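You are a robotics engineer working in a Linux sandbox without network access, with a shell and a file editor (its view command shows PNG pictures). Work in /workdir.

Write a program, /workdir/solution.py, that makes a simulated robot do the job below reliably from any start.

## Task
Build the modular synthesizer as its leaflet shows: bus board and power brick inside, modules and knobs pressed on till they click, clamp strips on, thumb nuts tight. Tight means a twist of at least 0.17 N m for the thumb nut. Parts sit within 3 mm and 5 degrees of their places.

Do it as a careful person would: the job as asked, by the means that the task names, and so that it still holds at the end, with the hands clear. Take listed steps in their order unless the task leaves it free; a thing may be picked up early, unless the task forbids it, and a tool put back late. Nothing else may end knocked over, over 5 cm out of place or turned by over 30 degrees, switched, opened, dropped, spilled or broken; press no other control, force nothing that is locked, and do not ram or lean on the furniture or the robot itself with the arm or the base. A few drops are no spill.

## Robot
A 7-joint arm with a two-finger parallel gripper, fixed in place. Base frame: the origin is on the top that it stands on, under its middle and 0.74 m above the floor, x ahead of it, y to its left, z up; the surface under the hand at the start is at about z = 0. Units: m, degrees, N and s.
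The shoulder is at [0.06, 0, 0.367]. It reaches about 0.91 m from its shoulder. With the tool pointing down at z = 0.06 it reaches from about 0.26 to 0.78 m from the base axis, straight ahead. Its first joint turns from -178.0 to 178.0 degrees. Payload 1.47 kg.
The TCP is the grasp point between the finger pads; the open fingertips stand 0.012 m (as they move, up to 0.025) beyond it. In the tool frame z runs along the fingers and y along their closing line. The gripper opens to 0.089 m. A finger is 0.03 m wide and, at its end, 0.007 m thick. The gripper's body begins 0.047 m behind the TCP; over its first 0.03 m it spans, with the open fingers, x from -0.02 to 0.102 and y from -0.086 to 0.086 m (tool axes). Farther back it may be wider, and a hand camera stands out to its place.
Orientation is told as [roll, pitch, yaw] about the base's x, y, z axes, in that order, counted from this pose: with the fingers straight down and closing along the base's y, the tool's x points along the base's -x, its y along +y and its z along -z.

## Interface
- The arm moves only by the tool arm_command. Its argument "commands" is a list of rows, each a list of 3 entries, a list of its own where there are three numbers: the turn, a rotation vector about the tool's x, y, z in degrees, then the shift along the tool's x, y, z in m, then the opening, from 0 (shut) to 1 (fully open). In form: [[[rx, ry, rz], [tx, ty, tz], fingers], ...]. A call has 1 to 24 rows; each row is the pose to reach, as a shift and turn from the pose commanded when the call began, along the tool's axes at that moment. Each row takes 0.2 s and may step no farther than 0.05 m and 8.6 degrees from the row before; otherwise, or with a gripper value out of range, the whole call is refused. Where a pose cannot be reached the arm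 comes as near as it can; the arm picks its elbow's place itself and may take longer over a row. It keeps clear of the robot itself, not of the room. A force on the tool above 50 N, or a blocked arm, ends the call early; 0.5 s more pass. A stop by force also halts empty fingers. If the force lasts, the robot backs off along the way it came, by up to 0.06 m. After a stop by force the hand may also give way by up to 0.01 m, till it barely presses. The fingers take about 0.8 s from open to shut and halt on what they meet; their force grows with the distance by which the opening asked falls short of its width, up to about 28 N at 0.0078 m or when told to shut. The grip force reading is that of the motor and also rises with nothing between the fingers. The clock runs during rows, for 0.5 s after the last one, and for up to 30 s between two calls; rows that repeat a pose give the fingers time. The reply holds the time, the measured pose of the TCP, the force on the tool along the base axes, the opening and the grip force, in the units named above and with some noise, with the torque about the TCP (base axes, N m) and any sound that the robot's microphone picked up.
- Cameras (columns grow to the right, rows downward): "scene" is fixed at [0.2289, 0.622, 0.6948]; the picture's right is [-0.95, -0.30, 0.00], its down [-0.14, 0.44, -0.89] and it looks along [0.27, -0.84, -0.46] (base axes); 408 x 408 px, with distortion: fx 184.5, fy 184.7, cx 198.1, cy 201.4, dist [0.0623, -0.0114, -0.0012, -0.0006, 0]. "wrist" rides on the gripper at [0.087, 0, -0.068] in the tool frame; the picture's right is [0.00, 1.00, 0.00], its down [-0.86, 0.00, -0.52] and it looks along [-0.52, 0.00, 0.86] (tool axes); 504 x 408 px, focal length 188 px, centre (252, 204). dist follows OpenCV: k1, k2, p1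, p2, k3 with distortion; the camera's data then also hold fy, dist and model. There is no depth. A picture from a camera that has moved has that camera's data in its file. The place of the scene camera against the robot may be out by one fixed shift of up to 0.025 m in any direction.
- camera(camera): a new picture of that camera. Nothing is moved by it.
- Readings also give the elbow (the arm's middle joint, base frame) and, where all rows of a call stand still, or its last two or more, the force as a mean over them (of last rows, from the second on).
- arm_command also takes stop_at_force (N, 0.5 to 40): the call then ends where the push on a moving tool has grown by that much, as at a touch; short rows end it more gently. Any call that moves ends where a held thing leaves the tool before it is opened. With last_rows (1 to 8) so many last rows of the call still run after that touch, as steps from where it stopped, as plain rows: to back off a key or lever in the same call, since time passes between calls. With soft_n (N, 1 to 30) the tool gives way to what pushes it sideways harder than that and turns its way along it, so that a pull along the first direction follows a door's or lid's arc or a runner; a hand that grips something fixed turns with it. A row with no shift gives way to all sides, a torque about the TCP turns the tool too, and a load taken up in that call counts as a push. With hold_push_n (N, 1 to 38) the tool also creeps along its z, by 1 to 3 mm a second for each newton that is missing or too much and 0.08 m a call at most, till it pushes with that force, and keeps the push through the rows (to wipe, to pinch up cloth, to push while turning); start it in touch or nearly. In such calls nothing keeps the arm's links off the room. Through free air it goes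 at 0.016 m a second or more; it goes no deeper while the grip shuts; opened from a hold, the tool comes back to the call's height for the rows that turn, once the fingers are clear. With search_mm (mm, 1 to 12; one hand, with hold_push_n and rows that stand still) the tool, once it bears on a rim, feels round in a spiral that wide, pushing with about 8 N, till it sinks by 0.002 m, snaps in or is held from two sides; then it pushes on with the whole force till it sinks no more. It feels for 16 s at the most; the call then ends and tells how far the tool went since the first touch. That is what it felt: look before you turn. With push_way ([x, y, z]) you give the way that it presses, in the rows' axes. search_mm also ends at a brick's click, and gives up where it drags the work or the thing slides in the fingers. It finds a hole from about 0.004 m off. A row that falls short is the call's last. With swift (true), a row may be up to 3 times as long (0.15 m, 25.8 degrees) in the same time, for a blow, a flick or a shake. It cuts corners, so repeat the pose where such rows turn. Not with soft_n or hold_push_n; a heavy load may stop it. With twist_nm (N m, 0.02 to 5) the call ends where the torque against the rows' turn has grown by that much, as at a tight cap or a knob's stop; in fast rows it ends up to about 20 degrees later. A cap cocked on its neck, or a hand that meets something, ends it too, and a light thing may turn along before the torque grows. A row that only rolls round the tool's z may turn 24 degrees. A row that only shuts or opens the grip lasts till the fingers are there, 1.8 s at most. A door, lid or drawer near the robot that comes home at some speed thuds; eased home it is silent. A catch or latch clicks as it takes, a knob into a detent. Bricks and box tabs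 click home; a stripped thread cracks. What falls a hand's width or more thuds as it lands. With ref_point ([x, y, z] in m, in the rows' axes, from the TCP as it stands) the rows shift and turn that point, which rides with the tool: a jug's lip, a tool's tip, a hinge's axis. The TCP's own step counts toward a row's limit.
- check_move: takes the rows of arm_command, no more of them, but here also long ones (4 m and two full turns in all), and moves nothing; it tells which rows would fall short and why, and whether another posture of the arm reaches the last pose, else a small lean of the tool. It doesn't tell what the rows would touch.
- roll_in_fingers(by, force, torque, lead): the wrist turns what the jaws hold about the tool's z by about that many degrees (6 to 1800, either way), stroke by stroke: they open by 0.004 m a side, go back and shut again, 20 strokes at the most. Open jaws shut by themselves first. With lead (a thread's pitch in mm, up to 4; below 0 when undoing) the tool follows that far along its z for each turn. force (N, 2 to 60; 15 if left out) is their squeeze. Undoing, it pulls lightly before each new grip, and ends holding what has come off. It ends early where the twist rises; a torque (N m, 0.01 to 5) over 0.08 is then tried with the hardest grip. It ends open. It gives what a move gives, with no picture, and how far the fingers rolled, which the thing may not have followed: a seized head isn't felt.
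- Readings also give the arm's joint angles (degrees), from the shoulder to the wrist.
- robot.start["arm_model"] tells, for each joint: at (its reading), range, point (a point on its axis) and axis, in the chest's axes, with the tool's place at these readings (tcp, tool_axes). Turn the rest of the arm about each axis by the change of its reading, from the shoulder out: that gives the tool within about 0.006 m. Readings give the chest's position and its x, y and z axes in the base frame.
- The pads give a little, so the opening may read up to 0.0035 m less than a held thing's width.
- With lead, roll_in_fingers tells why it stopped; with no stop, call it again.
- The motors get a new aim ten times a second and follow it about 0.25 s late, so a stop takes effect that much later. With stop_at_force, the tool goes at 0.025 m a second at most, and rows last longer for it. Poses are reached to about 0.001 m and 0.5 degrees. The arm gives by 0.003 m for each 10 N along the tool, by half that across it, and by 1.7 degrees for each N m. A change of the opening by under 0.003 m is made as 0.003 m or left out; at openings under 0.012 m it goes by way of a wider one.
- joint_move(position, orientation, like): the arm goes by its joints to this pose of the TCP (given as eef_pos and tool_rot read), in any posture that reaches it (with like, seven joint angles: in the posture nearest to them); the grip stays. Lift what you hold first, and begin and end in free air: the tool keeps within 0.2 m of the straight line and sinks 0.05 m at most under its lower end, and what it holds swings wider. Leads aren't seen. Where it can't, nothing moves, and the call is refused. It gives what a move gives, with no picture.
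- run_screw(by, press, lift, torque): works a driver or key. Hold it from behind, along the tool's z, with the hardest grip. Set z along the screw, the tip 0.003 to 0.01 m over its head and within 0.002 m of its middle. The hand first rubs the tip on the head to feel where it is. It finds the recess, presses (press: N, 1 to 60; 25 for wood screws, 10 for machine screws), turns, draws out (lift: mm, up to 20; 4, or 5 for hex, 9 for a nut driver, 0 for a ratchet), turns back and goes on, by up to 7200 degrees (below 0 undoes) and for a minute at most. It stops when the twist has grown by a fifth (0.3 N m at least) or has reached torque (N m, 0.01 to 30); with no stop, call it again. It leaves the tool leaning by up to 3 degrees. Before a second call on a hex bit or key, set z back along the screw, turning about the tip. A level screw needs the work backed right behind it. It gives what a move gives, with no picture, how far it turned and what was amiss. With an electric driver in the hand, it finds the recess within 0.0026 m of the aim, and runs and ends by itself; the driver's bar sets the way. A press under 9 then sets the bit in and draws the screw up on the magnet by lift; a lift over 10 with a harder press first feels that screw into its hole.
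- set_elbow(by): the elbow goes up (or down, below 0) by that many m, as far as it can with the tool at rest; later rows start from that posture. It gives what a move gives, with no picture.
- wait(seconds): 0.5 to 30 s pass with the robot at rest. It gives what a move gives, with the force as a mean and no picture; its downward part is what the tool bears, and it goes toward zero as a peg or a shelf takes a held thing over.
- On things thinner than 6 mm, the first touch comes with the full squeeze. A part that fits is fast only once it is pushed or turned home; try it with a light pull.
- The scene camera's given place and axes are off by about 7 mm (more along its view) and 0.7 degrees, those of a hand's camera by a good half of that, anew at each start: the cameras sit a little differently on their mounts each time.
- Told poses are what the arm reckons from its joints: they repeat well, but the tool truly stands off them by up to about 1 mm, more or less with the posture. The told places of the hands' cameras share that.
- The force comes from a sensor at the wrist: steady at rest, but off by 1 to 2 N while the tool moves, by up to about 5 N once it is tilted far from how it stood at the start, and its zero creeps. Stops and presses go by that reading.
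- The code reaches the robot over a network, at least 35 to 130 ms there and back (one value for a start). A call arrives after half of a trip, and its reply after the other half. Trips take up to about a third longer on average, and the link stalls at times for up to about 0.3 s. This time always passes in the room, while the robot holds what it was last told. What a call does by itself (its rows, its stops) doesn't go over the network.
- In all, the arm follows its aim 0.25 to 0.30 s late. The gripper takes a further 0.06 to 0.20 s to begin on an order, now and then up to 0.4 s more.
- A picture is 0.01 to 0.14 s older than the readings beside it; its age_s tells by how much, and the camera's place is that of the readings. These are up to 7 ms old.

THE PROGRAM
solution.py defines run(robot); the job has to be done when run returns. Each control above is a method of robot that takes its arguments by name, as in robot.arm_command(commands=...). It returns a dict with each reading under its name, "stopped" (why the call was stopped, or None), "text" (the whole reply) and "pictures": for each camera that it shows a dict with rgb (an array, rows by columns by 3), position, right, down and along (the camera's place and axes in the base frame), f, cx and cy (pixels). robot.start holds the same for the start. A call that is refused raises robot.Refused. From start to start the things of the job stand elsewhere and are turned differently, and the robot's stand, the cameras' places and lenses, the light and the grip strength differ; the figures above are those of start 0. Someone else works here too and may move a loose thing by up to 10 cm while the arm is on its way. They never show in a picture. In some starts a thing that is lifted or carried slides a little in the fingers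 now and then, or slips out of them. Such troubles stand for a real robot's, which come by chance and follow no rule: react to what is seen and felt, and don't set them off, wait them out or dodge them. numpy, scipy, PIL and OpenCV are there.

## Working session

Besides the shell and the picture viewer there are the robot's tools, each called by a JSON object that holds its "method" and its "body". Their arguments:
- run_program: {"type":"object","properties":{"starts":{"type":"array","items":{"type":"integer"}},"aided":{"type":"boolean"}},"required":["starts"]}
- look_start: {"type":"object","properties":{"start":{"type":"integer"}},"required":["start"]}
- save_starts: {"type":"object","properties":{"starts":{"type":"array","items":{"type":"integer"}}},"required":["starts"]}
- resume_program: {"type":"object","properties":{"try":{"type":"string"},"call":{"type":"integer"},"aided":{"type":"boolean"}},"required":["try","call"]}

Start 0 reads:
time_s: 0.0
eef_pos: [0.45, -0.2841, 0.2656]
tool_rot: [0.0, -0.1, -0.1]
ft_force: [0.0, 0.0, 0.0]
moment: [0.0, 0.0, 0.0]
width: 0.0888
finger_force: 0.0
joint angles: [-11.1, 6.9, -25.8, 120.0, 3.9, 53.7, 141.1]
elbow: [0.1361, -0.0382, 0.6521]
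chest position: [-0.0, 0.0001, 0.3669]
chest axes: [[1.0, 0.0002, 0.0], [-0.0002, 1.0, 0.0], [0.0, 0.0, 1.0]]
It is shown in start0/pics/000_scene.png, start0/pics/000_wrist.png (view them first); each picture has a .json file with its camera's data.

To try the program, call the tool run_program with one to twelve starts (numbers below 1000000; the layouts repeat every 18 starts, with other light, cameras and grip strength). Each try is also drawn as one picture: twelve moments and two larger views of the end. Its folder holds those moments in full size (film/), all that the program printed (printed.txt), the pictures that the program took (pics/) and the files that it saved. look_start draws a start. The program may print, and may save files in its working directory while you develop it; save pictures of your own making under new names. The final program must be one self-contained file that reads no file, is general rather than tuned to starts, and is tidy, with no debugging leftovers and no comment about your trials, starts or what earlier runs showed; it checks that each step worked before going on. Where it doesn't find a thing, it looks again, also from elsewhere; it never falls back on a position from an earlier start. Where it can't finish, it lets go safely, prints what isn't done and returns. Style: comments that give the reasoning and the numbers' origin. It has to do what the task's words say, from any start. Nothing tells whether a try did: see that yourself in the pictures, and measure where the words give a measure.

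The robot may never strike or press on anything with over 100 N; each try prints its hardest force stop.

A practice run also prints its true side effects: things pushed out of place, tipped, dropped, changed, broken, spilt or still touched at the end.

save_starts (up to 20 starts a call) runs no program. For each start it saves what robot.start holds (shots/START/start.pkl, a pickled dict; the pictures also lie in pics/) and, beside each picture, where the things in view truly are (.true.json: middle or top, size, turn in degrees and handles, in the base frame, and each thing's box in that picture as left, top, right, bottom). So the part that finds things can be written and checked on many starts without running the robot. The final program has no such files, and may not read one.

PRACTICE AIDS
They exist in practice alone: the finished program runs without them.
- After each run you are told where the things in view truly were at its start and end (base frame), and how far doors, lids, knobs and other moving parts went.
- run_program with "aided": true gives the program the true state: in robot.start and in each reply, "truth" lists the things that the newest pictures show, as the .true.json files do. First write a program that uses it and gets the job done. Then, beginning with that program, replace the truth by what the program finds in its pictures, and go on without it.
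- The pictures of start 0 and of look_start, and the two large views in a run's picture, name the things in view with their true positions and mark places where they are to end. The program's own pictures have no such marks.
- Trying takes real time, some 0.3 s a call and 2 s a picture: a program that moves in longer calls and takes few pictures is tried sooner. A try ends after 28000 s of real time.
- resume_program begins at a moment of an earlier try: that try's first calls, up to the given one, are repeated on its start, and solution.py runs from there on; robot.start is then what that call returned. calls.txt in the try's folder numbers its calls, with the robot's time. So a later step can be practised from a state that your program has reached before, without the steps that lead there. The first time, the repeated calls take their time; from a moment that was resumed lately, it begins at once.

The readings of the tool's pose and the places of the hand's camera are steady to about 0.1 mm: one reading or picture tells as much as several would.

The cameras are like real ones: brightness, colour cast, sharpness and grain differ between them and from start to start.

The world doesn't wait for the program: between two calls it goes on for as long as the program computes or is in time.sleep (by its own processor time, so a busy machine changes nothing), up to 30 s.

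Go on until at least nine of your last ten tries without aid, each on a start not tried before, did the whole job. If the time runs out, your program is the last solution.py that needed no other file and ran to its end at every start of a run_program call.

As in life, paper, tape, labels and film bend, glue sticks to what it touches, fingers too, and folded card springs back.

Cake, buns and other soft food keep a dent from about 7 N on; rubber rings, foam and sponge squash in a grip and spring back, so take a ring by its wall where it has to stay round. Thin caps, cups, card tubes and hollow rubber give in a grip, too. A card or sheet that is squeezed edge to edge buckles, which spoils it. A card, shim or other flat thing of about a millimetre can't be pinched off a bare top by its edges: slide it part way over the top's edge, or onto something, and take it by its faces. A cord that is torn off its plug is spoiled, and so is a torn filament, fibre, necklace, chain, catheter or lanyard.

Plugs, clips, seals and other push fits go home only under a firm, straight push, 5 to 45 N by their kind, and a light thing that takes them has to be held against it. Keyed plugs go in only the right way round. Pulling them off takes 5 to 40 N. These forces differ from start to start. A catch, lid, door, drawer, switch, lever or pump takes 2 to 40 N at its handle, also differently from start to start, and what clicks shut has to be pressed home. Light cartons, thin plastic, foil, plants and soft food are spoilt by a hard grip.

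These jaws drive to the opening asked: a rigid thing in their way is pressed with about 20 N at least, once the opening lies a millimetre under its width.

```bash
cd /workdir; ls -laR . | head -50; cat start0/pics/*.json; nproc; free -g; python3 -c "import cv2, numpy, scipy; print(cv2.__version__, numpy.__version__, scipy.__version__)"
```

```text
.:
total 16
drwxr-xr-x  4 agent agent 4096 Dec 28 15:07 .
drwxr-xr-x 22 root  root  4096 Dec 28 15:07 ..
drwxr-xr-x  2 agent agent 4096 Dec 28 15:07 pics
drwxr-xr-x  3 agent agent 4096 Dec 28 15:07 start0

./pics:
total 8
drwxr-xr-x 2 agent agent 4096 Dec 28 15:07 .
drwxr-xr-x 4 agent agent 4096 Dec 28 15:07 ..

./start0:
total 12
drwxr-xr-x 3 agent agent 4096 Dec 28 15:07 .
drwxr-xr-x 4 agent agent 4096 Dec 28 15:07 ..
drwxr-xr-x 2 agent agent 4096 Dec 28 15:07 pics

./start0/pics:
total 600
drwxr-xr-x 2 agent agent   4096 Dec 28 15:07 .
drwxr-xr-x 3 agent agent   4096 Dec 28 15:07 ..
-rw-r--r-- 1 agent agent    276 Jan  1  1970 000_scene.json
-rw-r--r-- 1 agent agent 281938 Jan  1  1970 000_scene.png
-rw-r--r-- 1 agent agent    191 Jan  1  1970 000_wrist.json
-rw-r--r-- 1 agent agent 314177 Jan  1  1970 000_wrist.png
{"position": [0.2289, 0.622, 0.6948], "right": [-0.9525, -0.3044, 0.0], "down": [-0.1407, 0.4403, -0.8868], "along": [0.27, -0.8447, -0.4622], "f": 184.5, "cx": 198.1, "cy": 201.4, "fy": 184.7, "dist": [0.0623, -0.0114, -0.0012, -0.0006, 0], "model": "radial", "age_s": 0.037}{"position": [0.3631, -0.2836, 0.3329], "right": [0.0017, 1.0, 0.001], "down": [0.854, -0.0019, 0.5203], "along": [0.5203, -0.0, -0.854], "f": 187.6, "cx": 252.0, "cy": 204.0, "age_s": 0.023}2
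               total        used        free      shared  buff/cache   available
Mem:               3           0           3           0           0           3
Swap:              0           0           0
4.12.0 2.3.5 1.16.1
```

View /workdir/start0/pics/000_scene.png

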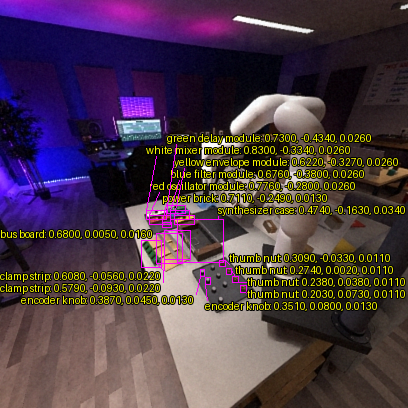

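View /workdir/start0/pics/000_wrist.png

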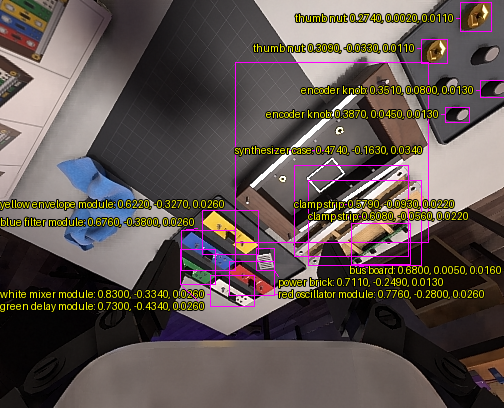

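{"method": "save_starts", "body": {"starts": [0,1,2,3,4,5,6,7,8,9,10,11,12,13,14,15,16,17]}}

```text
shots/0: start.pkl, pics/000_scene.true.json, pics/000_wrist.true.json
shots/1: start.pkl, pics/000_scene.true.json, pics/000_wrist.true.json
shots/2: start.pkl, pics/000_scene.true.json, pics/000_wrist.true.json
shots/3: start.pkl, pics/000_scene.true.json, pics/000_wrist.true.json
shots/4: start.pkl, pics/000_scene.true.json, pics/000_wrist.true.json
shots/5: start.pkl, pics/000_scene.true.json, pics/000_wrist.true.json
shots/6: start.pkl, pics/000_scene.true.json, pics/000_wrist.true.json
shots/7: start.pkl, pics/000_scene.true.json, pics/000_wrist.true.json
shots/8: start.pkl, pics/000_scene.true.json, pics/000_wrist.true.json
shots/9: start.pkl, pics/000_scene.true.json, pics/000_wrist.true.json
shots/10: start.pkl, pics/000_scene.true.json, pics/000_wrist.true.json
shots/11: start.pkl, pics/000_scene.true.json, pics/000_wrist.true.json
shots/12: start.pkl, pics/000_scene.true.json, pics/000_wrist.true.json
shots/13: start.pkl, pics/000_scene.true.json, pics/000_wrist.true.json
shots/14: start.pkl, pics/000_scene.true.json, pics/000_wrist.true.json
shots/15: start.pkl, pics/000_scene.true.json, pics/000_wrist.true.json
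shots/16: start.pkl, pics/000_scene.true.json, pics/000_wrist.true.json
shots/17: start.pkl, pics/000_scene.true.json, pics/000_wrist.true.json
```

```bash
cd /workdir; ls -R shots/0; cat shots/0/pics/000_scene.true.json; echo; cat shots/0/pics/000_wrist.true.json; python3 -c "
import pickle
d=pickle.load(open('shots/0/start.pkl','rb'))
for k,v in d.items():
    if k!='pictures': print(k, v)
    else:
        for c,p in v.items(): print(c, {a:(b if a!='rgb' else b.shape) for a,b in p.items()})
"
```

```text
shots/0:
pics
start.pkl

shots/0/pics:
000_scene.json
000_scene.png
000_scene.true.json
000_wrist.json
000_wrist.png
000_wrist.true.json
{"time_s": 0.0, "things": [{"name": "synthesizer case", "centre": [0.474, -0.163, 0.034], "size": [0.28, 0.145, 0.068], "yaw": 135.0, "tilt": 0, "foot_top_z": [0.0, 0.068], "box": [177, 219, 223, 262]}, {"name": "bus board", "centre": [0.68, 0.005, 0.016], "size": [0.185, 0.04, 0.013], "yaw": -38.0, "tilt": 32, "foot_top_z": [0.0, 0.032], "box": [141, 240, 161, 267]}, {"name": "power brick", "centre": [0.711, -0.249, 0.013], "size": [0.05, 0.036, 0.018], "yaw": -166.0, "tilt": 0, "foot_top_z": [0.004, 0.022], "box": [162, 222, 171, 227]}, {"name": "clamp strip", "centre": [0.608, -0.056, 0.022], "size": [0.268, 0.016, 0.008], "yaw": 142.0, "tilt": 0, "foot_top_z": [0.018, 0.026], "box": [156, 233, 182, 263]}, {"name": "clamp strip", "centre": [0.579, -0.093, 0.022], "size": [0.268, 0.016, 0.008], "yaw": 142.0, "tilt": 0, "foot_top_z": [0.018, 0.026], "box": [164, 230, 190, 259]}, {"name": "red oscillator module", "centre": [0.776, -0.28, 0.026], "size": [0.04, 0.129, 0.044], "yaw": 135.0, "tilt": 0, "foot_top_z": [0.004, 0.048], "box": [149, 215, 170, 224]}, {"name": "blue filter module", "centre": [0.676, -0.38, 0.026], "size": [0.04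, 0.129, 0.044], "yaw": 135.0, "tilt": 0, "foot_top_z": [0.004, 0.048], "box": [170, 210, 189, 219]}, {"name": "yellow envelope module", "centre": [0.622, -0.327, 0.026], "size": [0.04, 0.129, 0.044], "yaw": 135.0, "tilt": 0, "foot_top_z": [0.004, 0.048], "box": [174, 215, 194, 224]}, {"name": "white mixer module", "centre": [0.83, -0.334, 0.026], "size": [0.04, 0.129, 0.044], "yaw": 135.0, "tilt": 0, "foot_top_z": [0.004, 0.048], "box": [146, 210, 166, 219]}, {"name": "green delay module", "centre": [0.73, -0.434, 0.026], "size": [0.04, 0.129, 0.044], "yaw": 135.0, "tilt": 0, "foot_top_z": [0.004, 0.048], "box": [167, 205, 185, 213]}, {"name": "thumb nut", "centre": [0.309, -0.033, 0.011], "size": [0.024, 0.024, 0.014], "yaw": 135.0, "tilt": 0, "foot_top_z": [0.004, 0.018], "box": [219, 260, 225, 266]}, {"name": "thumb nut", "centre": [0.274, 0.002, 0.011], "size": [0.024, 0.024, 0.014], "yaw": 135.0, "tilt": 0, "foot_top_z": [0.004, 0.018], "box": [226, 268, 231, 274]}, {"name": "thumb nut", "centre": [0.238, 0.038, 0.011], "size": [0.024, 0.024, 0.014], "yaw": 135.0, "tilt": 0, "foot_top_z": [0.004, 0.018], "box": [232, 276, 238, 282]}, {"name": "thumb nut", "centre": [0.203, 0.073, 0.011], "size": [0.024, 0.024, 0.014], "yaw": 135.0, "tilt": 0, "foot_top_z": [0.004, 0.018], "box": [240, 285, 246, 292]}, {"name": "encoder knob", "centre": [0.387, 0.045, 0.013], "size": [0.02, 0.02, 0.017], "yaw": 135.0, "tilt": 0, "foot_top_z": [0.004, 0.021], "box": [200, 269, 204, 276]}, {"name": "encoder knob", "centre": [0.351, 0.08, 0.013], "size": [0.02, 0.02, 0.017], "yaw": 135.0, "tilt": 0, "foot_top_z": [0.004, 0.021], "box": [205, 277, 210, 284]}]}
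{"time_s": 0.0, "things": [{"name": "synthesizer case", "centre": [0.474, -0.163, 0.034], "size": [0.28, 0.145, 0.068], "yaw": 135.0, "tilt": 0, "foot_top_z": [0.0, 0.068], "box": [235, 62, 428, 242]}, {"name": "bus board", "centre": [0.68, 0.005, 0.016], "size": [0.185, 0.04, 0.013], "yaw": -38.0, "tilt": 32, "foot_top_z": [0.0, 0.032], "box": [351, 223, 410, 264]}, {"name": "power brick", "centre": [0.711, -0.249, 0.013], "size": [0.05, 0.036, 0.018], "yaw": -166.0, "tilt": 0, "foot_top_z": [0.004, 0.022], "box": [256, 248, 274, 270]}, {"name": "clamp strip", "centre": [0.608, -0.056, 0.022], "size": [0.268, 0.016, 0.008], "yaw": 142.0, "tilt": 0, "foot_top_z": [0.018, 0.026], "box": [308, 180, 421, 265]}, {"name": "clamp strip", "centre": [0.579, -0.093, 0.022], "size": [0.268, 0.016, 0.008], "yaw": 142.0, "tilt": 0, "foot_top_z": [0.018, 0.026], "box": [294, 165, 408, 256]}, {"name": "red oscillator module", "centre": [0.776, -0.28, 0.026], "size": [0.04, 0.129, 0.044], "yaw": 135.0, "tilt": 0, "foot_top_z": [0.004, 0.048], "box": [229, 261, 274, 295]}, {"name": "blue filter module", "centre": [0.676, -0.38, 0.026], "size": [0.04, 0.129, 0.044], "yaw": 135.0, "tilt": 0, "foot_top_z": [0.004, 0.048], "box": [181, 230, 235, 270]}, {"name": "yellow envelope module", "centre": [0.622, -0.327, 0.026], "size": [0.04, 0.129, 0.044], "yaw": 135.0, "tilt": 0, "foot_top_z": [0.004, 0.048], "box": [202, 210, 258, 254]}, {"name": "white mixer module", "centre": [0.83, -0.334, 0.026], "size": [0.04, 0.129, 0.044], "yaw": 135.0, "tilt": 0, "foot_top_z": [0.004, 0.048], "box": [210, 275, 254, 306]}, {"name": "green delay module", "centre": [0.73, -0.434, 0.026], "size": [0.04, 0.129, 0.044], "yaw": 135.0, "tilt": 0, "foot_top_z": [0.004, 0.048], "box": [180, 249, 215, 284]}, {"name":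 "thumb nut", "centre": [0.309, -0.033, 0.011], "size": [0.024, 0.024, 0.014], "yaw": 135.0, "tilt": 0, "foot_top_z": [0.004, 0.018], "box": [421, 39, 447, 63]}, {"name": "thumb nut", "centre": [0.274, 0.002, 0.011], "size": [0.024, 0.024, 0.014], "yaw": 135.0, "tilt": 0, "foot_top_z": [0.004, 0.018], "box": [460, 2, 491, 31]}, {"name": "thumb nut", "centre": [0.238, 0.038, 0.011], "size": [0.024, 0.024, 0.014], "yaw": 135.0, "tilt": 0, "foot_top_z": [0.004, 0.018]}, {"name": "thumb nut", "centre": [0.203, 0.073, 0.011], "size": [0.024, 0.024, 0.014], "yaw": 135.0, "tilt": 0, "foot_top_z": [0.004, 0.018]}, {"name": "encoder knob", "centre": [0.387, 0.045, 0.013], "size": [0.02, 0.02, 0.017], "yaw": 135.0, "tilt": 0, "foot_top_z": [0.004, 0.021], "box": [445, 107, 469, 122]}, {"name": "encoder knob", "centre": [0.351, 0.08, 0.013], "size": [0.02, 0.02, 0.017], "yaw": 135.0, "tilt": 0, "foot_top_z": [0.004, 0.021], "box": [480, 80, 504, 97]}]}stopped None
text time_s: 0.0
eef_pos: [0.45, -0.2841, 0.2656]
tool_rot: [0.0, -0.1, -0.1]
ft_force: [0.0, 0.0, 0.0]
moment: [0.0, 0.0, 0.0]
width: 0.0888
finger_force: 0.0
joint angles: [-11.1, 6.9, -25.8, 120.0, 3.9, 53.7, 141.1]
elbow: [0.1361, -0.0382, 0.6521]
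chest position: [-0.0, 0.0001, 0.3669]
chest axes: [[1.0, 0.0002, 0.0], [-0.0002, 1.0, 0.0], [0.0, 0.0, 1.0]]
time_s 0.0
eef_pos [0.45, -0.2841, 0.2656]
tool_rot [0.0, -0.1, -0.1]
ft_force [0.0, 0.0, 0.0]
moment [0.0, 0.0, 0.0]
width 0.0888
finger_force 0.0
joint angles [-11.1, 6.9, -25.8, 120.0, 3.9, 53.7, 141.1]
elbow [0.1361, -0.0382, 0.6521]
chest position [-0.0, 0.0001, 0.3669]
chest axes [[1.0, 0.0002, 0.0], [-0.0002, 1.0, 0.0], [0.0, 0.0, 1.0]]
scene {'position': array([0.2289, 0.622 , 0.6948]), 'right': array([-0.9525, -0.3044,  0.    ]), 'down': array([-0.1407,  0.4403, -0.8868]), 'along': array([ 0.27  , -0.8447, -0.4622]), 'f': 184.5, 'cx': 198.1, 'cy': 201.4, 'fy': 184.7, 'dist': array([ 0.0623, -0.0114, -0.0012, -0.0006,  0.    ]), 'model': 'radial', 'age_s': 0.037, 'rgb': (408, 408, 3)}
wrist {'position': array([ 0.3631, -0.2836,  0.3329]), 'right': array([0.0017, 1.    , 0.001 ]), 'down': array([ 0.854 , -0.0019,  0.5203]), 'along': array([ 0.5203, -0.    , -0.854 ]), 'f': 187.6, 'cx': 252.0, 'cy': 204.0, 'age_s': 0.023, 'rgb': (408, 504, 3)}
arm_model {'at': [-11.08, 6.95, -25.79, 119.98, 3.87, 53.73, 141.11], 'range': [[-175.0, 175.0], [-116.0, 118.0], [-175.0, 175.0], [-3.0, 181.0], [-175.0, 175.0], [-95.0, 178.0], [-175.0, 175.0]], 'point': [[0.06, 0.0, 0.0], [0.06, 0.0, 0.0], [0.0948, -0.0068, 0.2909], [0.1364, -0.0382, 0.2852], [0.3903, -0.2366, 0.1454], [0.3903, -0.2366, 0.1454], [0.4496, -0.2844, 0.0485]], 'axis': [[0.0, 0.0, 1.0], [0.1921, 0.9814, 0.0], [0.1187, -0.0232, 0.9927], [0.5968, 0.8007, -0.0526], [0.6281, -0.507, -0.5903], [0.6291, 0.7773, 0.0019], [0.0024, 0.0005, -1.0]], 'slides': [False, False, False, False, False, False, False], 'tcp': [0.4499, -0.2843, -0.1013], 'tool_axes': [[-1.0, 0.0018, -0.0024], [0.0018, 1.0, 0.0005], [0.0024,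 0.0005, -1.0]]}
```

```bash
cd /workdir; mkdir -p dev v; python3 -c "
import json,pickle
for s in range(18):
    d=pickle.load(open(f'shots/{s}/start.pkl','rb'))
    print('---',s, d['eef_pos'], d['tool_rot'], d['chest position'], d['scene']['position'], d['wrist']['f'], d['wrist']['rgb'].shape, d['scene']['rgb'].shape, d['scene']['f'])
    t=json.load(open(f'shots/{s}/pics/000_scene.true.json'))
    for x in t['things']:
        print('  ',x['name'][:12].ljust(12),x['centre'],x['yaw'],x['tilt'], x['size'] if s<3 or 'case' in x['name'] else '')
" | head -330
```

```text
Traceback (most recent call last):
  File "<string>", line 5, in <module>
    print('---',s, d['eef_pos'], d['tool_rot'], d['chest position'], d['scene']['position'], d['wrist']['f'], d['wrist']['rgb'].shape, d['scene']['rgb'].shape, d['scene']['f'])
                                                                     ~^^^^^^^^^
KeyError: 'scene'
```

```bash
cd /workdir; python3 -c "
import pickle,numpy as np
from PIL import Image
ims=[pickle.load(open(f'shots/{s}/start.pkl','rb'))['wrist']['rgb'] for s in range(18)]
for k in range(2):
    a=ims[k*9:k*9+9]
    Image.fromarray(np.vstack([np.hstack(a[i*3:i*3+3]) for i in range(3)])).save(f'v/w{k}.png')
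"
```

```text
Traceback (most recent call last):
  File "<string>", line 4, in <module>
    ims=[pickle.load(open(f'shots/{s}/start.pkl','rb'))['wrist']['rgb'] for s in range(18)]
         ~~~~~~~~~~~~~~~~~~~~~~~~~~~~~~~~~~~~~~~~~~~~~~^^^^^^^^^
KeyError: 'wrist'
```

View /workdir/v/w0.png

```text
The path /workdir/v/w0.png does not exist. Please provide a valid path.
```

```bash
cd /workdir; mkdir -p dev v; python3 -c "
import json,pickle
for s in range(18):
    d=pickle.load(open(f'shots/{s}/start.pkl','rb'))
    P=d['pictures']
    print('---',s, d['eef_pos'], d['tool_rot'], d['chest position'], P['scene']['position'], P['wrist']['f'], P['wrist']['rgb'].shape, P['scene']['rgb'].shape, P['scene']['f'], 'dist' in P['wrist'])
    t=json.load(open(f'shots/{s}/pics/000_scene.true.json'))
    print('  '+'; '.join(f\"{x['name'][:5]} {x['centre'][0]},{x['centre'][1]},{x['centre'][2]} y{x['yaw']:.0f}\"+(f\" t{x['tilt']}\" if x['tilt'] else '') for x in t['things']))
"
python3 -c "
import pickle,numpy as np
from PIL import Image
ims=[pickle.load(open(f'shots/{s}/start.pkl','rb'))['pictures']['wrist']['rgb'] for s in range(18)]
for k in range(2):
    a=ims[k*9:k*9+9]
    Image.fromarray(np.vstack([np.hstack(a[i*3:i*3+3]) for i in range(3)])).save(f'v/w{k}.png')
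"
```

```text
--- 0 [0.45, -0.2841, 0.2656] [0.0, -0.1, -0.1] [-0.0, 0.0001, 0.3669] [0.2289 0.622  0.6948] 187.6 (408, 504, 3) (408, 408, 3) 184.5 False
  synth 0.474,-0.163,0.034 y135; bus b 0.68,0.005,0.016 y-38 t32; power 0.711,-0.249,0.013 y-166; clamp 0.608,-0.056,0.022 y142; clamp 0.579,-0.093,0.022 y142; red o 0.776,-0.28,0.026 y135; blue  0.676,-0.38,0.026 y135; yello 0.622,-0.327,0.026 y135; white 0.83,-0.334,0.026 y135; green 0.73,-0.434,0.026 y135; thumb 0.309,-0.033,0.011 y135; thumb 0.274,0.002,0.011 y135; thumb 0.238,0.038,0.011 y135; thumb 0.203,0.073,0.011 y135; encod 0.387,0.045,0.013 y135; encod 0.351,0.08,0.013 y135
--- 1 [0.4364, 0.1599, 0.3009] [0.0, 0.0, 0.0] [-0.0001, 0.0, 0.3669] [ 0.2391 -0.6276  0.6947] 187.6 (408, 504, 3) (408, 408, 3) 147.2 False
  synth 0.474,-0.163,0.034 y135; bus b 0.724,-0.042,0.02 y118 t8; power 0.722,-0.227,0.013 y135; clamp 0.621,-0.034,0.022 y134; clamp 0.588,-0.067,0.022 y134; red o 0.776,-0.28,0.026 y135; blue  0.676,-0.38,0.026 y135; yello 0.622,-0.327,0.026 y135; white 0.83,-0.334,0.026 y135; green 0.73,-0.434,0.026 y135; thumb 0.301,-0.031,0.011 y134; thumb 0.266,0.005,0.011 y134; thumb 0.231,0.041,0.011 y134; thumb 0.196,0.076,0.011 y134; encod 0.379,0.046,0.013 y134; encod 0.344,0.082,0.013 y134
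--- 2 [0.3814, 0.0894, 0.3646] [0.0, -0.1, 0.0] [0.0, 0.0001, 0.367] [ 0.2351 -0.4777  0.5307] 187.6 (408, 504, 3) (408, 408, 3) 183.9 False
  synth 0.44,-0.121,0.034 y134; bus b 0.642,0.032,0.022 y117 t21; power 0.701,-0.207,0.013 y128; clamp 0.572,-0.017,0.022 y131; clamp 0.537,-0.048,0.022 y131; red o 0.749,-0.266,0.026 y128; blue  0.636,-0.353,0.026 y128; yello 0.59,-0.293,0.026 y128; white 0.795,-0.327,0.026 y128; green 0.683,-0.413,0.026 y128; thumb 0.274,0.002,0.011 y135; thumb 0.238,0.038,0.011 y135; thumb 0.203,0.073,0.011 y135; thumb 0.168,0.108,0.011 y135; encod 0.351,0.08,0.013 y135; encod 0.316,0.115,0.013 y135
--- 3 [0.4478, -0.117, 0.2887] [0.0, 0.0, 0.1] [-0.0, -0.0001, 0.367] [ 0.4012 -0.63    0.6836] 187.6 (408, 504, 3) (408, 408, 3) 181.0 False
  synth 0.474,-0.163,0.034 y135; bus b 0.64,-0.013,0.025 y132; power 0.747,-0.216,0.013 y120; clamp 0.599,-0.05,0.022 y132; clamp 0.564,-0.082,0.022 y132; red o 0.776,-0.28,0.026 y135; blue  0.676,-0.38,0.026 y135; yello 0.622,-0.327,0.026 y135; white 0.83,-0.334,0.026 y135; green 0.73,-0.434,0.026 y135; thumb 0.308,-0.035,0.011 y136; thumb 0.272,-0.001,0.011 y136; thumb 0.236,0.034,0.011 y136; thumb 0.2,0.068,0.011 y136; encod 0.384,0.044,0.013 y136; encod 0.348,0.079,0.013 y136
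--- 4 [0.5266, -0.0907, 0.2636] [0.0, -0.1, 0.0] [0.0001, -0.0001, 0.3671] [ 0.3919 -0.6357  0.5213] 187.6 (408, 504, 3) (408, 408, 3) 140.2 False
  synth 0.22,-0.35,0.034 y90; bus b 0.46,-0.436,0.017 y73 t7; power 0.346,-0.587,0.013 y11; clamp 0.404,-0.328,0.022 y87; clamp 0.357,-0.326,0.022 y87; red o 0.361,-0.653,0.026 y87; blue  0.219,-0.647,0.026 y87; yello 0.045,-0.567,0.022 y-161; white 0.357,-0.729,0.026 y87; green 0.215,-0.723,0.026 y87; thumb 0.195,-0.142,0.011 y90; thumb 0.195,-0.092,0.011 y90; encod 0.305,-0.142,0.013 y90; encod 0.305,-0.042,0.013 y90; encod 0.25,-0.142,0.013 y90; strip 0.413,-0.328,0.009 y87
--- 5 [0.3968, -0.3542, 0.2577] [0.0, 0.0, 0.0] [0.0, 0.0002, 0.3669] [0.2257 0.6223 0.5328] 187.6 (408, 504, 3) (408, 408, 3) 199.8 False
  synth 0.474,-0.163,0.034 y135; bus b 0.533,0.115,0.016 y-54 t6; power 0.746,-0.178,0.013 y-113; clamp 0.597,-0.02,0.022 y143; clamp 0.568,-0.057,0.022 y143; red o 0.775,-0.266,0.026 y135; blue  0.676,-0.367,0.026 y135; yello 0.622,-0.314,0.026 y135; white 0.83,-0.32,0.026 y135; green 0.73,-0.421,0.026 y135; thumb 0.294,-0.04,0.011 y132; thumb 0.261,-0.003,0.011 y132; thumb 0.228,0.034,0.011 y132; thumb 0.195,0.072,0.011 y132; encod 0.376,0.033,0.013 y132; encod 0.343,0.07,0.013 y132
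--- 6 [0.2876, -0.3946, 0.2849] [0.0, 0.1, 0.4] [-0.0001, -0.0001, 0.367] [0.2206 0.6237 0.6898] 187.6 (408, 504, 3) (408, 408, 3) 162.1 False
  synth 0.47,-0.155,0.034 y136; bus b 0.655,0.01,0.025 y143; power 0.74,-0.219,0.013 y-159; clamp 0.621,-0.034,0.022 y143; clamp 0.593,-0.071,0.022 y143; red o 0.776,-0.28,0.026 y135; blue  0.676,-0.38,0.026 y135; yello 0.622,-0.327,0.026 y135; white 0.83,-0.334,0.026 y135; green 0.73,-0.434,0.026 y135; thumb 0.309,-0.033,0.011 y135; thumb 0.274,0.002,0.011 y135; thumb 0.238,0.038,0.011 y135; thumb 0.203,0.073,0.011 y135; encod 0.387,0.045,0.013 y135; encod 0.351,0.08,0.013 y135
--- 7 [0.3428, -0.3407, 0.2882] [0.0, 0.0, -0.1] [-0.0001, 0.0001, 0.3669] [ 0.0654 -0.4924  0.5217] 187.6 (408, 504, 3) (408, 408, 3) 154.8 False
  synth 0.22,-0.35,0.034 y90; bus b 0.464,-0.37,0.025 y87; power 0.35,-0.571,0.013 y90; clamp 0.409,-0.368,0.022 y87; clamp 0.362,-0.366,0.022 y87; red o 0.351,-0.647,0.026 y90; blue  0.209,-0.647,0.026 y90; yello 0.209,-0.571,0.026 y90; white 0.351,-0.723,0.026 y90; green 0.209,-0.723,0.026 y90; thumb 0.195,-0.142,0.011 y90; thumb 0.195,-0.092,0.011 y90; thumb 0.195,-0.042,0.011 y90; thumb 0.195,0.008,0.011 y90; encod 0.305,-0.142,0.013 y90; encod 0.305,-0.092,0.013 y90
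--- 8 [0.4355, -0.1569, 0.3577] [0.0, 0.0, 0.0] [-0.0001, -0.0001, 0.3669] [ 0.392  -0.6366  0.6808] 187.6 (408, 504, 3) (408, 408, 3) 164.8 False
  synth 0.22,-0.4,0.034 y90; bus b 0.472,-0.314,0.012 y111 t6; power 0.359,-0.62,0.013 y90; clamp 0.389,-0.414,0.022 y91; clamp 0.342,-0.415,0.022 y91; red o 0.36,-0.696,0.026 y90; blue  0.218,-0.695,0.026 y90; yello 0.214,-0.608,0.026 y102; white 0.359,-0.772,0.026 y90; green 0.217,-0.771,0.026 y90; thumb 0.167,-0.191,0.011 y84; thumb 0.172,-0.142,0.011 y84; thumb 0.177,-0.092,0.011 y84; thumb 0.182,-0.042,0.011 y84; encod 0.276,-0.203,0.013 y84; encod 0.281,-0.153,0.013 y84
--- 9 [0.2868, -0.3292, 0.2979] [0.1, 0.0, 0.0] [-0.0, 0.0001, 0.3672] [0.3975 0.6192 0.5381] 187.6 (408, 504, 3) (408, 408, 3) 200.9 False
  synth 0.474,-0.155,0.034 y137; bus b 0.631,0.02,0.025 y141; power 0.7,-0.222,0.013 y-140; clamp 0.597,-0.023,0.022 y141; clamp 0.568,-0.06,0.022 y141; red o 0.776,-0.28,0.026 y135; blue  0.676,-0.38,0.026 y135; yello 0.622,-0.327,0.026 y135; white 0.83,-0.334,0.026 y135; green 0.73,-0.434,0.026 y135; thumb 0.309,-0.033,0.011 y135; thumb 0.274,0.002,0.011 y135; thumb 0.238,0.038,0.011 y135; thumb 0.203,0.073,0.011 y135; encod 0.387,0.045,0.013 y135; encod 0.351,0.08,0.013 y135
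--- 10 [0.145, -0.3369, 0.2904] [0.0, 0.0, 0.0] [0.0002, 0.0001, 0.3669] [0.3881 0.6271 0.6892] 187.6 (408, 504, 3) (408, 408, 3) 208.4 False
  synth 0.226,-0.339,0.034 y92; bus b 0.476,-0.331,0.025 y85; power 0.356,-0.587,0.013 y98; clamp 0.405,-0.339,0.022 y90; clamp 0.358,-0.339,0.022 y90; red o 0.351,-0.647,0.026 y90; blue  0.209,-0.647,0.026 y90; yello 0.209,-0.571,0.026 y90; white 0.351,-0.723,0.026 y90; green 0.209,-0.723,0.026 y90; thumb 0.195,-0.142,0.011 y90; thumb 0.195,-0.092,0.011 y90; thumb 0.195,-0.042,0.011 y90; thumb 0.195,0.008,0.011 y90; encod 0.305,-0.142,0.013 y90; encod 0.305,-0.092,0.013 y90
--- 11 [0.3831, 0.0813, 0.3642] [-0.2, 0.0, 0.0] [0.0, 0.0, 0.3669] [0.4089 0.6309 0.6844] 187.6 (408, 504, 3) (408, 408, 3) 187.4 False
  synth 0.467,-0.15,0.034 y136; bus b 0.611,-0.005,0.025 y135; power 0.741,-0.209,0.013 y-138; clamp 0.572,-0.044,0.022 y135; clamp 0.539,-0.077,0.022 y135; red o 0.776,-0.28,0.026 y135; blue  0.676,-0.38,0.026 y135; yello 0.622,-0.327,0.026 y135; white 0.83,-0.334,0.026 y135; green 0.73,-0.434,0.026 y135; thumb 0.309,-0.033,0.011 y135; thumb 0.274,0.002,0.011 y135; thumb 0.238,0.038,0.011 y135; thumb 0.203,0.073,0.011 y135; encod 0.387,0.045,0.013 y135; encod 0.351,0.08,0.013 y135
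--- 12 [0.0452, -0.4704, 0.3482] [0.0, 0.0, 0.0] [0.0, 0.0001, 0.3669] [ 0.394  -0.4947  0.6778] 187.6 (408, 504, 3) (408, 408, 3) 152.8 False
  synth 0.22,-0.35,0.034 y90; bus b 0.509,-0.474,0.01 y83 t9; power 0.323,-0.547,0.013 y0; clamp 0.406,-0.352,0.022 y94; clamp 0.359,-0.355,0.022 y94; red o 0.351,-0.647,0.026 y90; blue  0.209,-0.647,0.026 y90; yello 0.087,-0.597,0.022 y174; white 0.351,-0.723,0.026 y90; green 0.209,-0.723,0.026 y90; thumb 0.195,-0.142,0.011 y90; thumb 0.195,-0.092,0.011 y90; thumb 0.195,-0.042,0.011 y90; thumb 0.195,0.008,0.011 y90; encod 0.305,-0.142,0.013 y90; encod 0.305,-0.092,0.013 y90
--- 13 [0.4256, -0.2093, 0.3435] [0.0, -0.1, 0.0] [0.0002, 0.0, 0.3671] [0.2312 0.6267 0.6891] 187.6 (408, 504, 3) (408, 408, 3) 158.6 False
  synth 0.474,-0.163,0.034 y135; bus b 0.678,0.009,0.015 y-47 t27; power 0.737,-0.225,0.013 y62; clamp 0.6,-0.049,0.022 y133; clamp 0.566,-0.081,0.022 y133; red o 0.776,-0.28,0.026 y135; blue  0.676,-0.38,0.026 y135; yello 0.622,-0.327,0.026 y135; white 0.83,-0.334,0.026 y135; green 0.73,-0.434,0.026 y135; thumb 0.296,-0.039,0.011 y128; thumb 0.265,0.0,0.011 y128; thumb 0.235,0.04,0.011 y128; thumb 0.204,0.079,0.011 y128; encod 0.383,0.028,0.013 y128; encod 0.352,0.068,0.013 y128
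--- 14 [0.3092, -0.2556, 0.3538] [-0.1, -0.1, 0.0] [0.0002, -0.0, 0.367] [ 0.0682 -0.4959  0.6826] 187.6 (408, 504, 3) (408, 408, 3) 153.1 False
  synth 0.22,-0.35,0.034 y90; bus b 0.488,-0.42,0.019 y-95 t44; power 0.392,-0.581,0.013 y133; clamp 0.401,-0.373,0.022 y92; clamp 0.354,-0.375,0.022 y92; red o 0.351,-0.647,0.026 y90; blue  0.209,-0.647,0.026 y90; yello 0.209,-0.571,0.026 y90; white 0.351,-0.723,0.026 y90; green 0.209,-0.723,0.026 y90; thumb 0.195,-0.142,0.011 y90; thumb 0.195,-0.092,0.011 y90; thumb 0.195,-0.042,0.011 y90; thumb 0.195,0.008,0.011 y90; encod 0.305,-0.142,0.013 y90; encod 0.305,-0.092,0.013 y90
--- 15 [0.4448, 0.1279, 0.3048] [-0.1, -0.1, 0.0] [-0.0001, 0.0, 0.3669] [ 0.4081 -0.4778  0.5268] 187.6 (408, 504, 3) (408, 408, 3) 171.5 False
  synth 0.474,-0.163,0.034 y135; bus b 0.741,-0.105,0.016 y-41 t6; power 0.699,-0.23,0.013 y-171; clamp 0.613,-0.052,0.022 y139; clamp 0.582,-0.088,0.022 y139; red o 0.776,-0.28,0.026 y135; blue  0.676,-0.38,0.026 y135; yello 0.605,-0.332,0.026 y132; white 0.83,-0.334,0.026 y135; green 0.73,-0.434,0.026 y135; thumb 0.299,-0.043,0.011 y133; thumb 0.265,-0.007,0.011 y133; thumb 0.231,0.03,0.011 y133; thumb 0.197,0.067,0.011 y133; encod 0.38,0.031,0.013 y133; encod 0.346,0.068,0.013 y133
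--- 16 [0.3491, 0.0993, 0.2629] [0.0, -0.1, 0.0] [0.0001, -0.0, 0.3668] [ 0.2333 -0.478   0.6892] 187.6 (408, 504, 3) (408, 408, 3) 147.9 False
  synth 0.474,-0.163,0.034 y135; bus b 0.632,0.019,0.025 y131; power 0.722,-0.227,0.013 y135; clamp 0.591,-0.017,0.022 y131; clamp 0.555,-0.048,0.022 y131; red o 0.776,-0.28,0.026 y135; blue  0.676,-0.38,0.026 y135; yello 0.622,-0.327,0.026 y135; white 0.83,-0.334,0.026 y135; green 0.73,-0.434,0.026 y135; thumb 0.309,-0.033,0.011 y135; thumb 0.274,0.002,0.011 y135; thumb 0.238,0.038,0.011 y135; thumb 0.203,0.073,0.011 y135; encod 0.387,0.045,0.013 y135; encod 0.351,0.08,0.013 y135
--- 17 [0.3744, -0.3113, 0.2733] [0.1, 0.0, 0.0] [0.0, 0.0001, 0.367] [0.2219 0.6212 0.5338] 187.6 (408, 504, 3) (408, 408, 3) 176.1 False
  synth 0.474,-0.163,0.034 y135; bus b 0.634,0.018,0.025 y135; power 0.748,-0.196,0.013 y82; clamp 0.595,-0.021,0.022 y135; clamp 0.562,-0.054,0.022 y135; red o 0.776,-0.28,0.026 y135; blue  0.676,-0.38,0.026 y135; yello 0.622,-0.327,0.026 y135; white 0.83,-0.334,0.026 y135; green 0.73,-0.434,0.026 y135; thumb 0.309,-0.033,0.011 y135; thumb 0.274,0.002,0.011 y135; thumb 0.238,0.038,0.011 y135; thumb 0.203,0.073,0.011 y135; encod 0.387,0.045,0.013 y135; encod 0.351,0.08,0.013 y135
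```

View /workdir/v/w0.png

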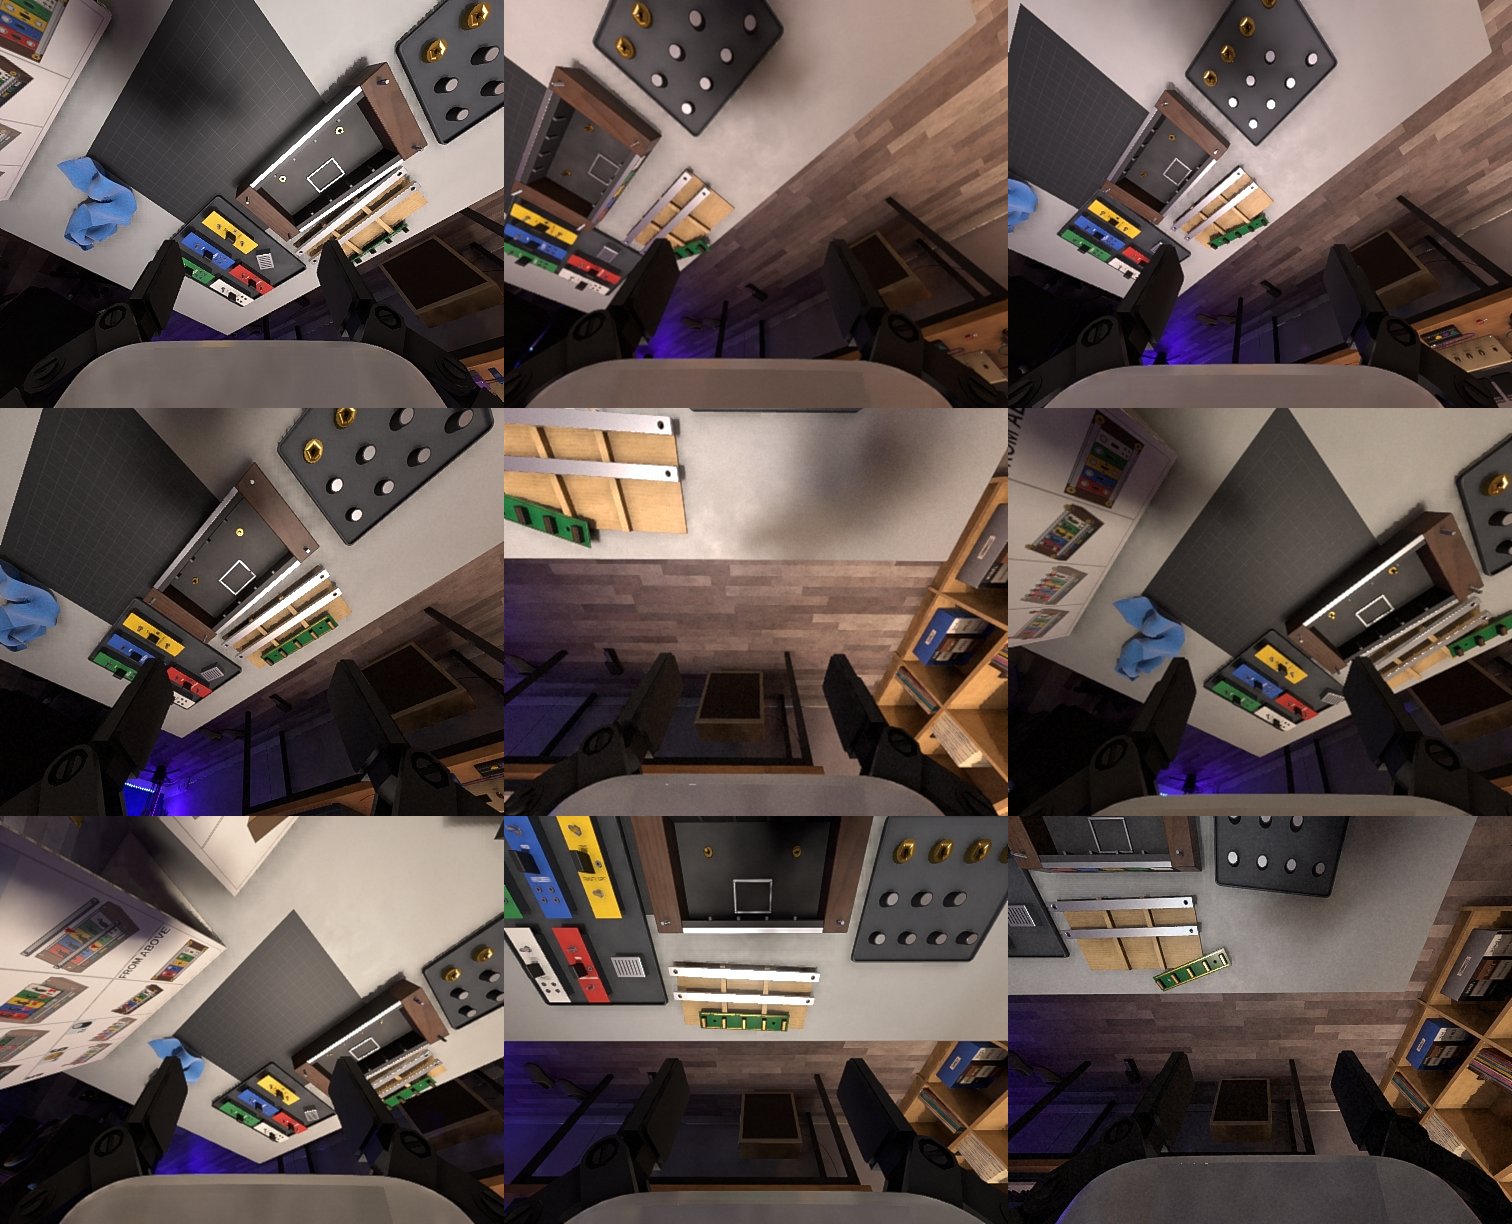

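View /workdir/v/w1.png

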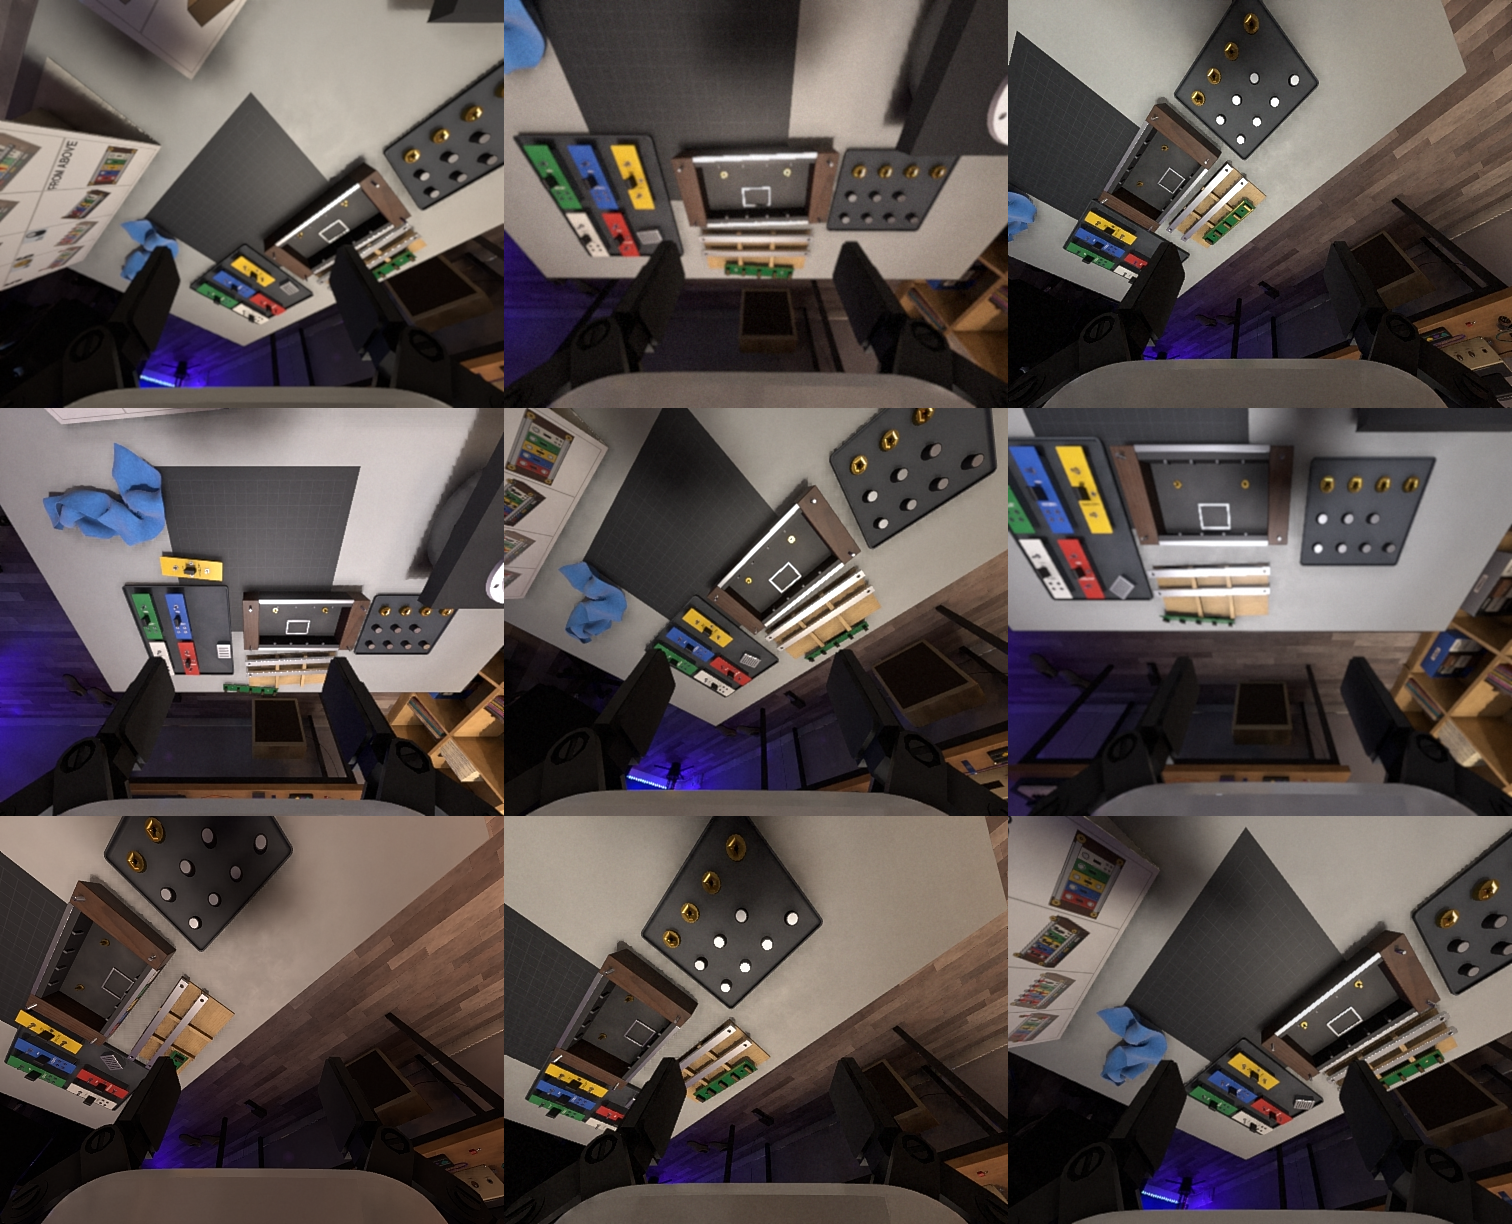

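```bash
cd /workdir; python3 -c "
import pickle,numpy as np
from PIL import Image
ims=[pickle.load(open(f'shots/{s}/start.pkl','rb'))['pictures']['scene']['rgb'] for s in [0,1,2,4,7,8,12,14,15]]
a=ims
Image.fromarray(np.vstack([np.hstack(a[i*3:i*3+3]) for i in range(3)])).save(f'v/s0.png')
"; python3 -c "
import json,glob
names={}
for f in glob.glob('/workdir/shots/*/pics/*.true.json'):
    for x in json.load(open(f))['things']:
        names.setdefault((x['name'],tuple(x['size'])),[]).append(x)
for k,v in names.items(): print(k,len(v),v[0])
"
```

```text
('synthesizer case', (0.28, 0.145, 0.068)) 36 {'name': 'synthesizer case', 'centre': [0.474, -0.163, 0.034], 'size': [0.28, 0.145, 0.068], 'yaw': 135.0, 'tilt': 0, 'foot_top_z': [0.0, 0.068], 'box': [143, 54, 320, 236]}
('bus board', (0.185, 0.04, 0.013)) 36 {'name': 'bus board', 'centre': [0.64, -0.013, 0.025], 'size': [0.185, 0.04, 0.013], 'yaw': 132.0, 'tilt': 0, 'foot_top_z': [0.018, 0.031], 'box': [260, 205, 339, 258]}
('power brick', (0.05, 0.036, 0.018)) 36 {'name': 'power brick', 'centre': [0.747, -0.216, 0.013], 'size': [0.05, 0.036, 0.018], 'yaw': 120.0, 'tilt': 0, 'foot_top_z': [0.004, 0.022], 'box': [200, 254, 225, 274]}
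('clamp strip', (0.268, 0.016, 0.008)) 72 {'name': 'clamp strip', 'centre': [0.599, -0.05, 0.022], 'size': [0.268, 0.016, 0.008], 'yaw': 132.0, 'tilt': 0, 'foot_top_z': [0.018, 0.026], 'box': [235, 178, 343, 253]}
('red oscillator module', (0.04, 0.129, 0.044)) 36 {'name': 'red oscillator module', 'centre': [0.776, -0.28, 0.026], 'size': [0.04, 0.129, 0.044], 'yaw': 135.0, 'tilt': 0, 'foot_top_z': [0.004, 0.048], 'box': [167, 256, 212, 289]}
('blue filter module', (0.04, 0.129, 0.044)) 36 {'name': 'blue filter module', 'centre': [0.676, -0.38, 0.026], 'size': [0.04, 0.129, 0.044], 'yaw': 135.0, 'tilt': 0, 'foot_top_z': [0.004, 0.048], 'box': [107, 224, 167, 257]}
('yellow envelope module', (0.04, 0.129, 0.044)) 36 {'name': 'yellow envelope module', 'centre': [0.622, -0.327, 0.026], 'size': [0.04, 0.129, 0.044], 'yaw': 135.0, 'tilt': 0, 'foot_top_z': [0.004, 0.048], 'box': [123, 204, 185, 248]}
('white mixer module', (0.04, 0.129, 0.044)) 36 {'name': 'white mixer module', 'centre': [0.83, -0.334, 0.026], 'size': [0.04, 0.129, 0.044], 'yaw': 135.0, 'tilt': 0, 'foot_top_z': [0.004, 0.048], 'box': [171, 275, 195, 300]}
('green delay module', (0.04, 0.129, 0.044)) 36 {'name': 'green delay module', 'centre': [0.73, -0.434, 0.026], 'size': [0.04, 0.129, 0.044], 'yaw': 135.0, 'tilt': 0, 'foot_top_z': [0.004, 0.048], 'box': [93, 241, 141, 272]}
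('thumb nut', (0.024, 0.024, 0.014)) 140 {'name': 'thumb nut', 'centre': [0.308, -0.035, 0.011], 'size': [0.024, 0.024, 0.014], 'yaw': 136.0, 'tilt': 0, 'foot_top_z': [0.004, 0.018], 'box': [303, 31, 323, 56]}
('encoder knob', (0.02, 0.02, 0.017)) 74 {'name': 'encoder knob', 'centre': [0.384, 0.044, 0.013], 'size': [0.02, 0.02, 0.017], 'yaw': 136.0, 'tilt': 0, 'foot_top_z': [0.004, 0.021], 'box': [345, 99, 363, 114]}
('strip rest', (0.26, 0.136, 0.018)) 2 {'name': 'strip rest', 'centre': [0.413, -0.328, 0.009], 'size': [0.26, 0.136, 0.018], 'yaw': 87.0, 'tilt': 0, 'foot_top_z': [0.0, 0.018], 'box': [0, 0, 184, 126]}
```

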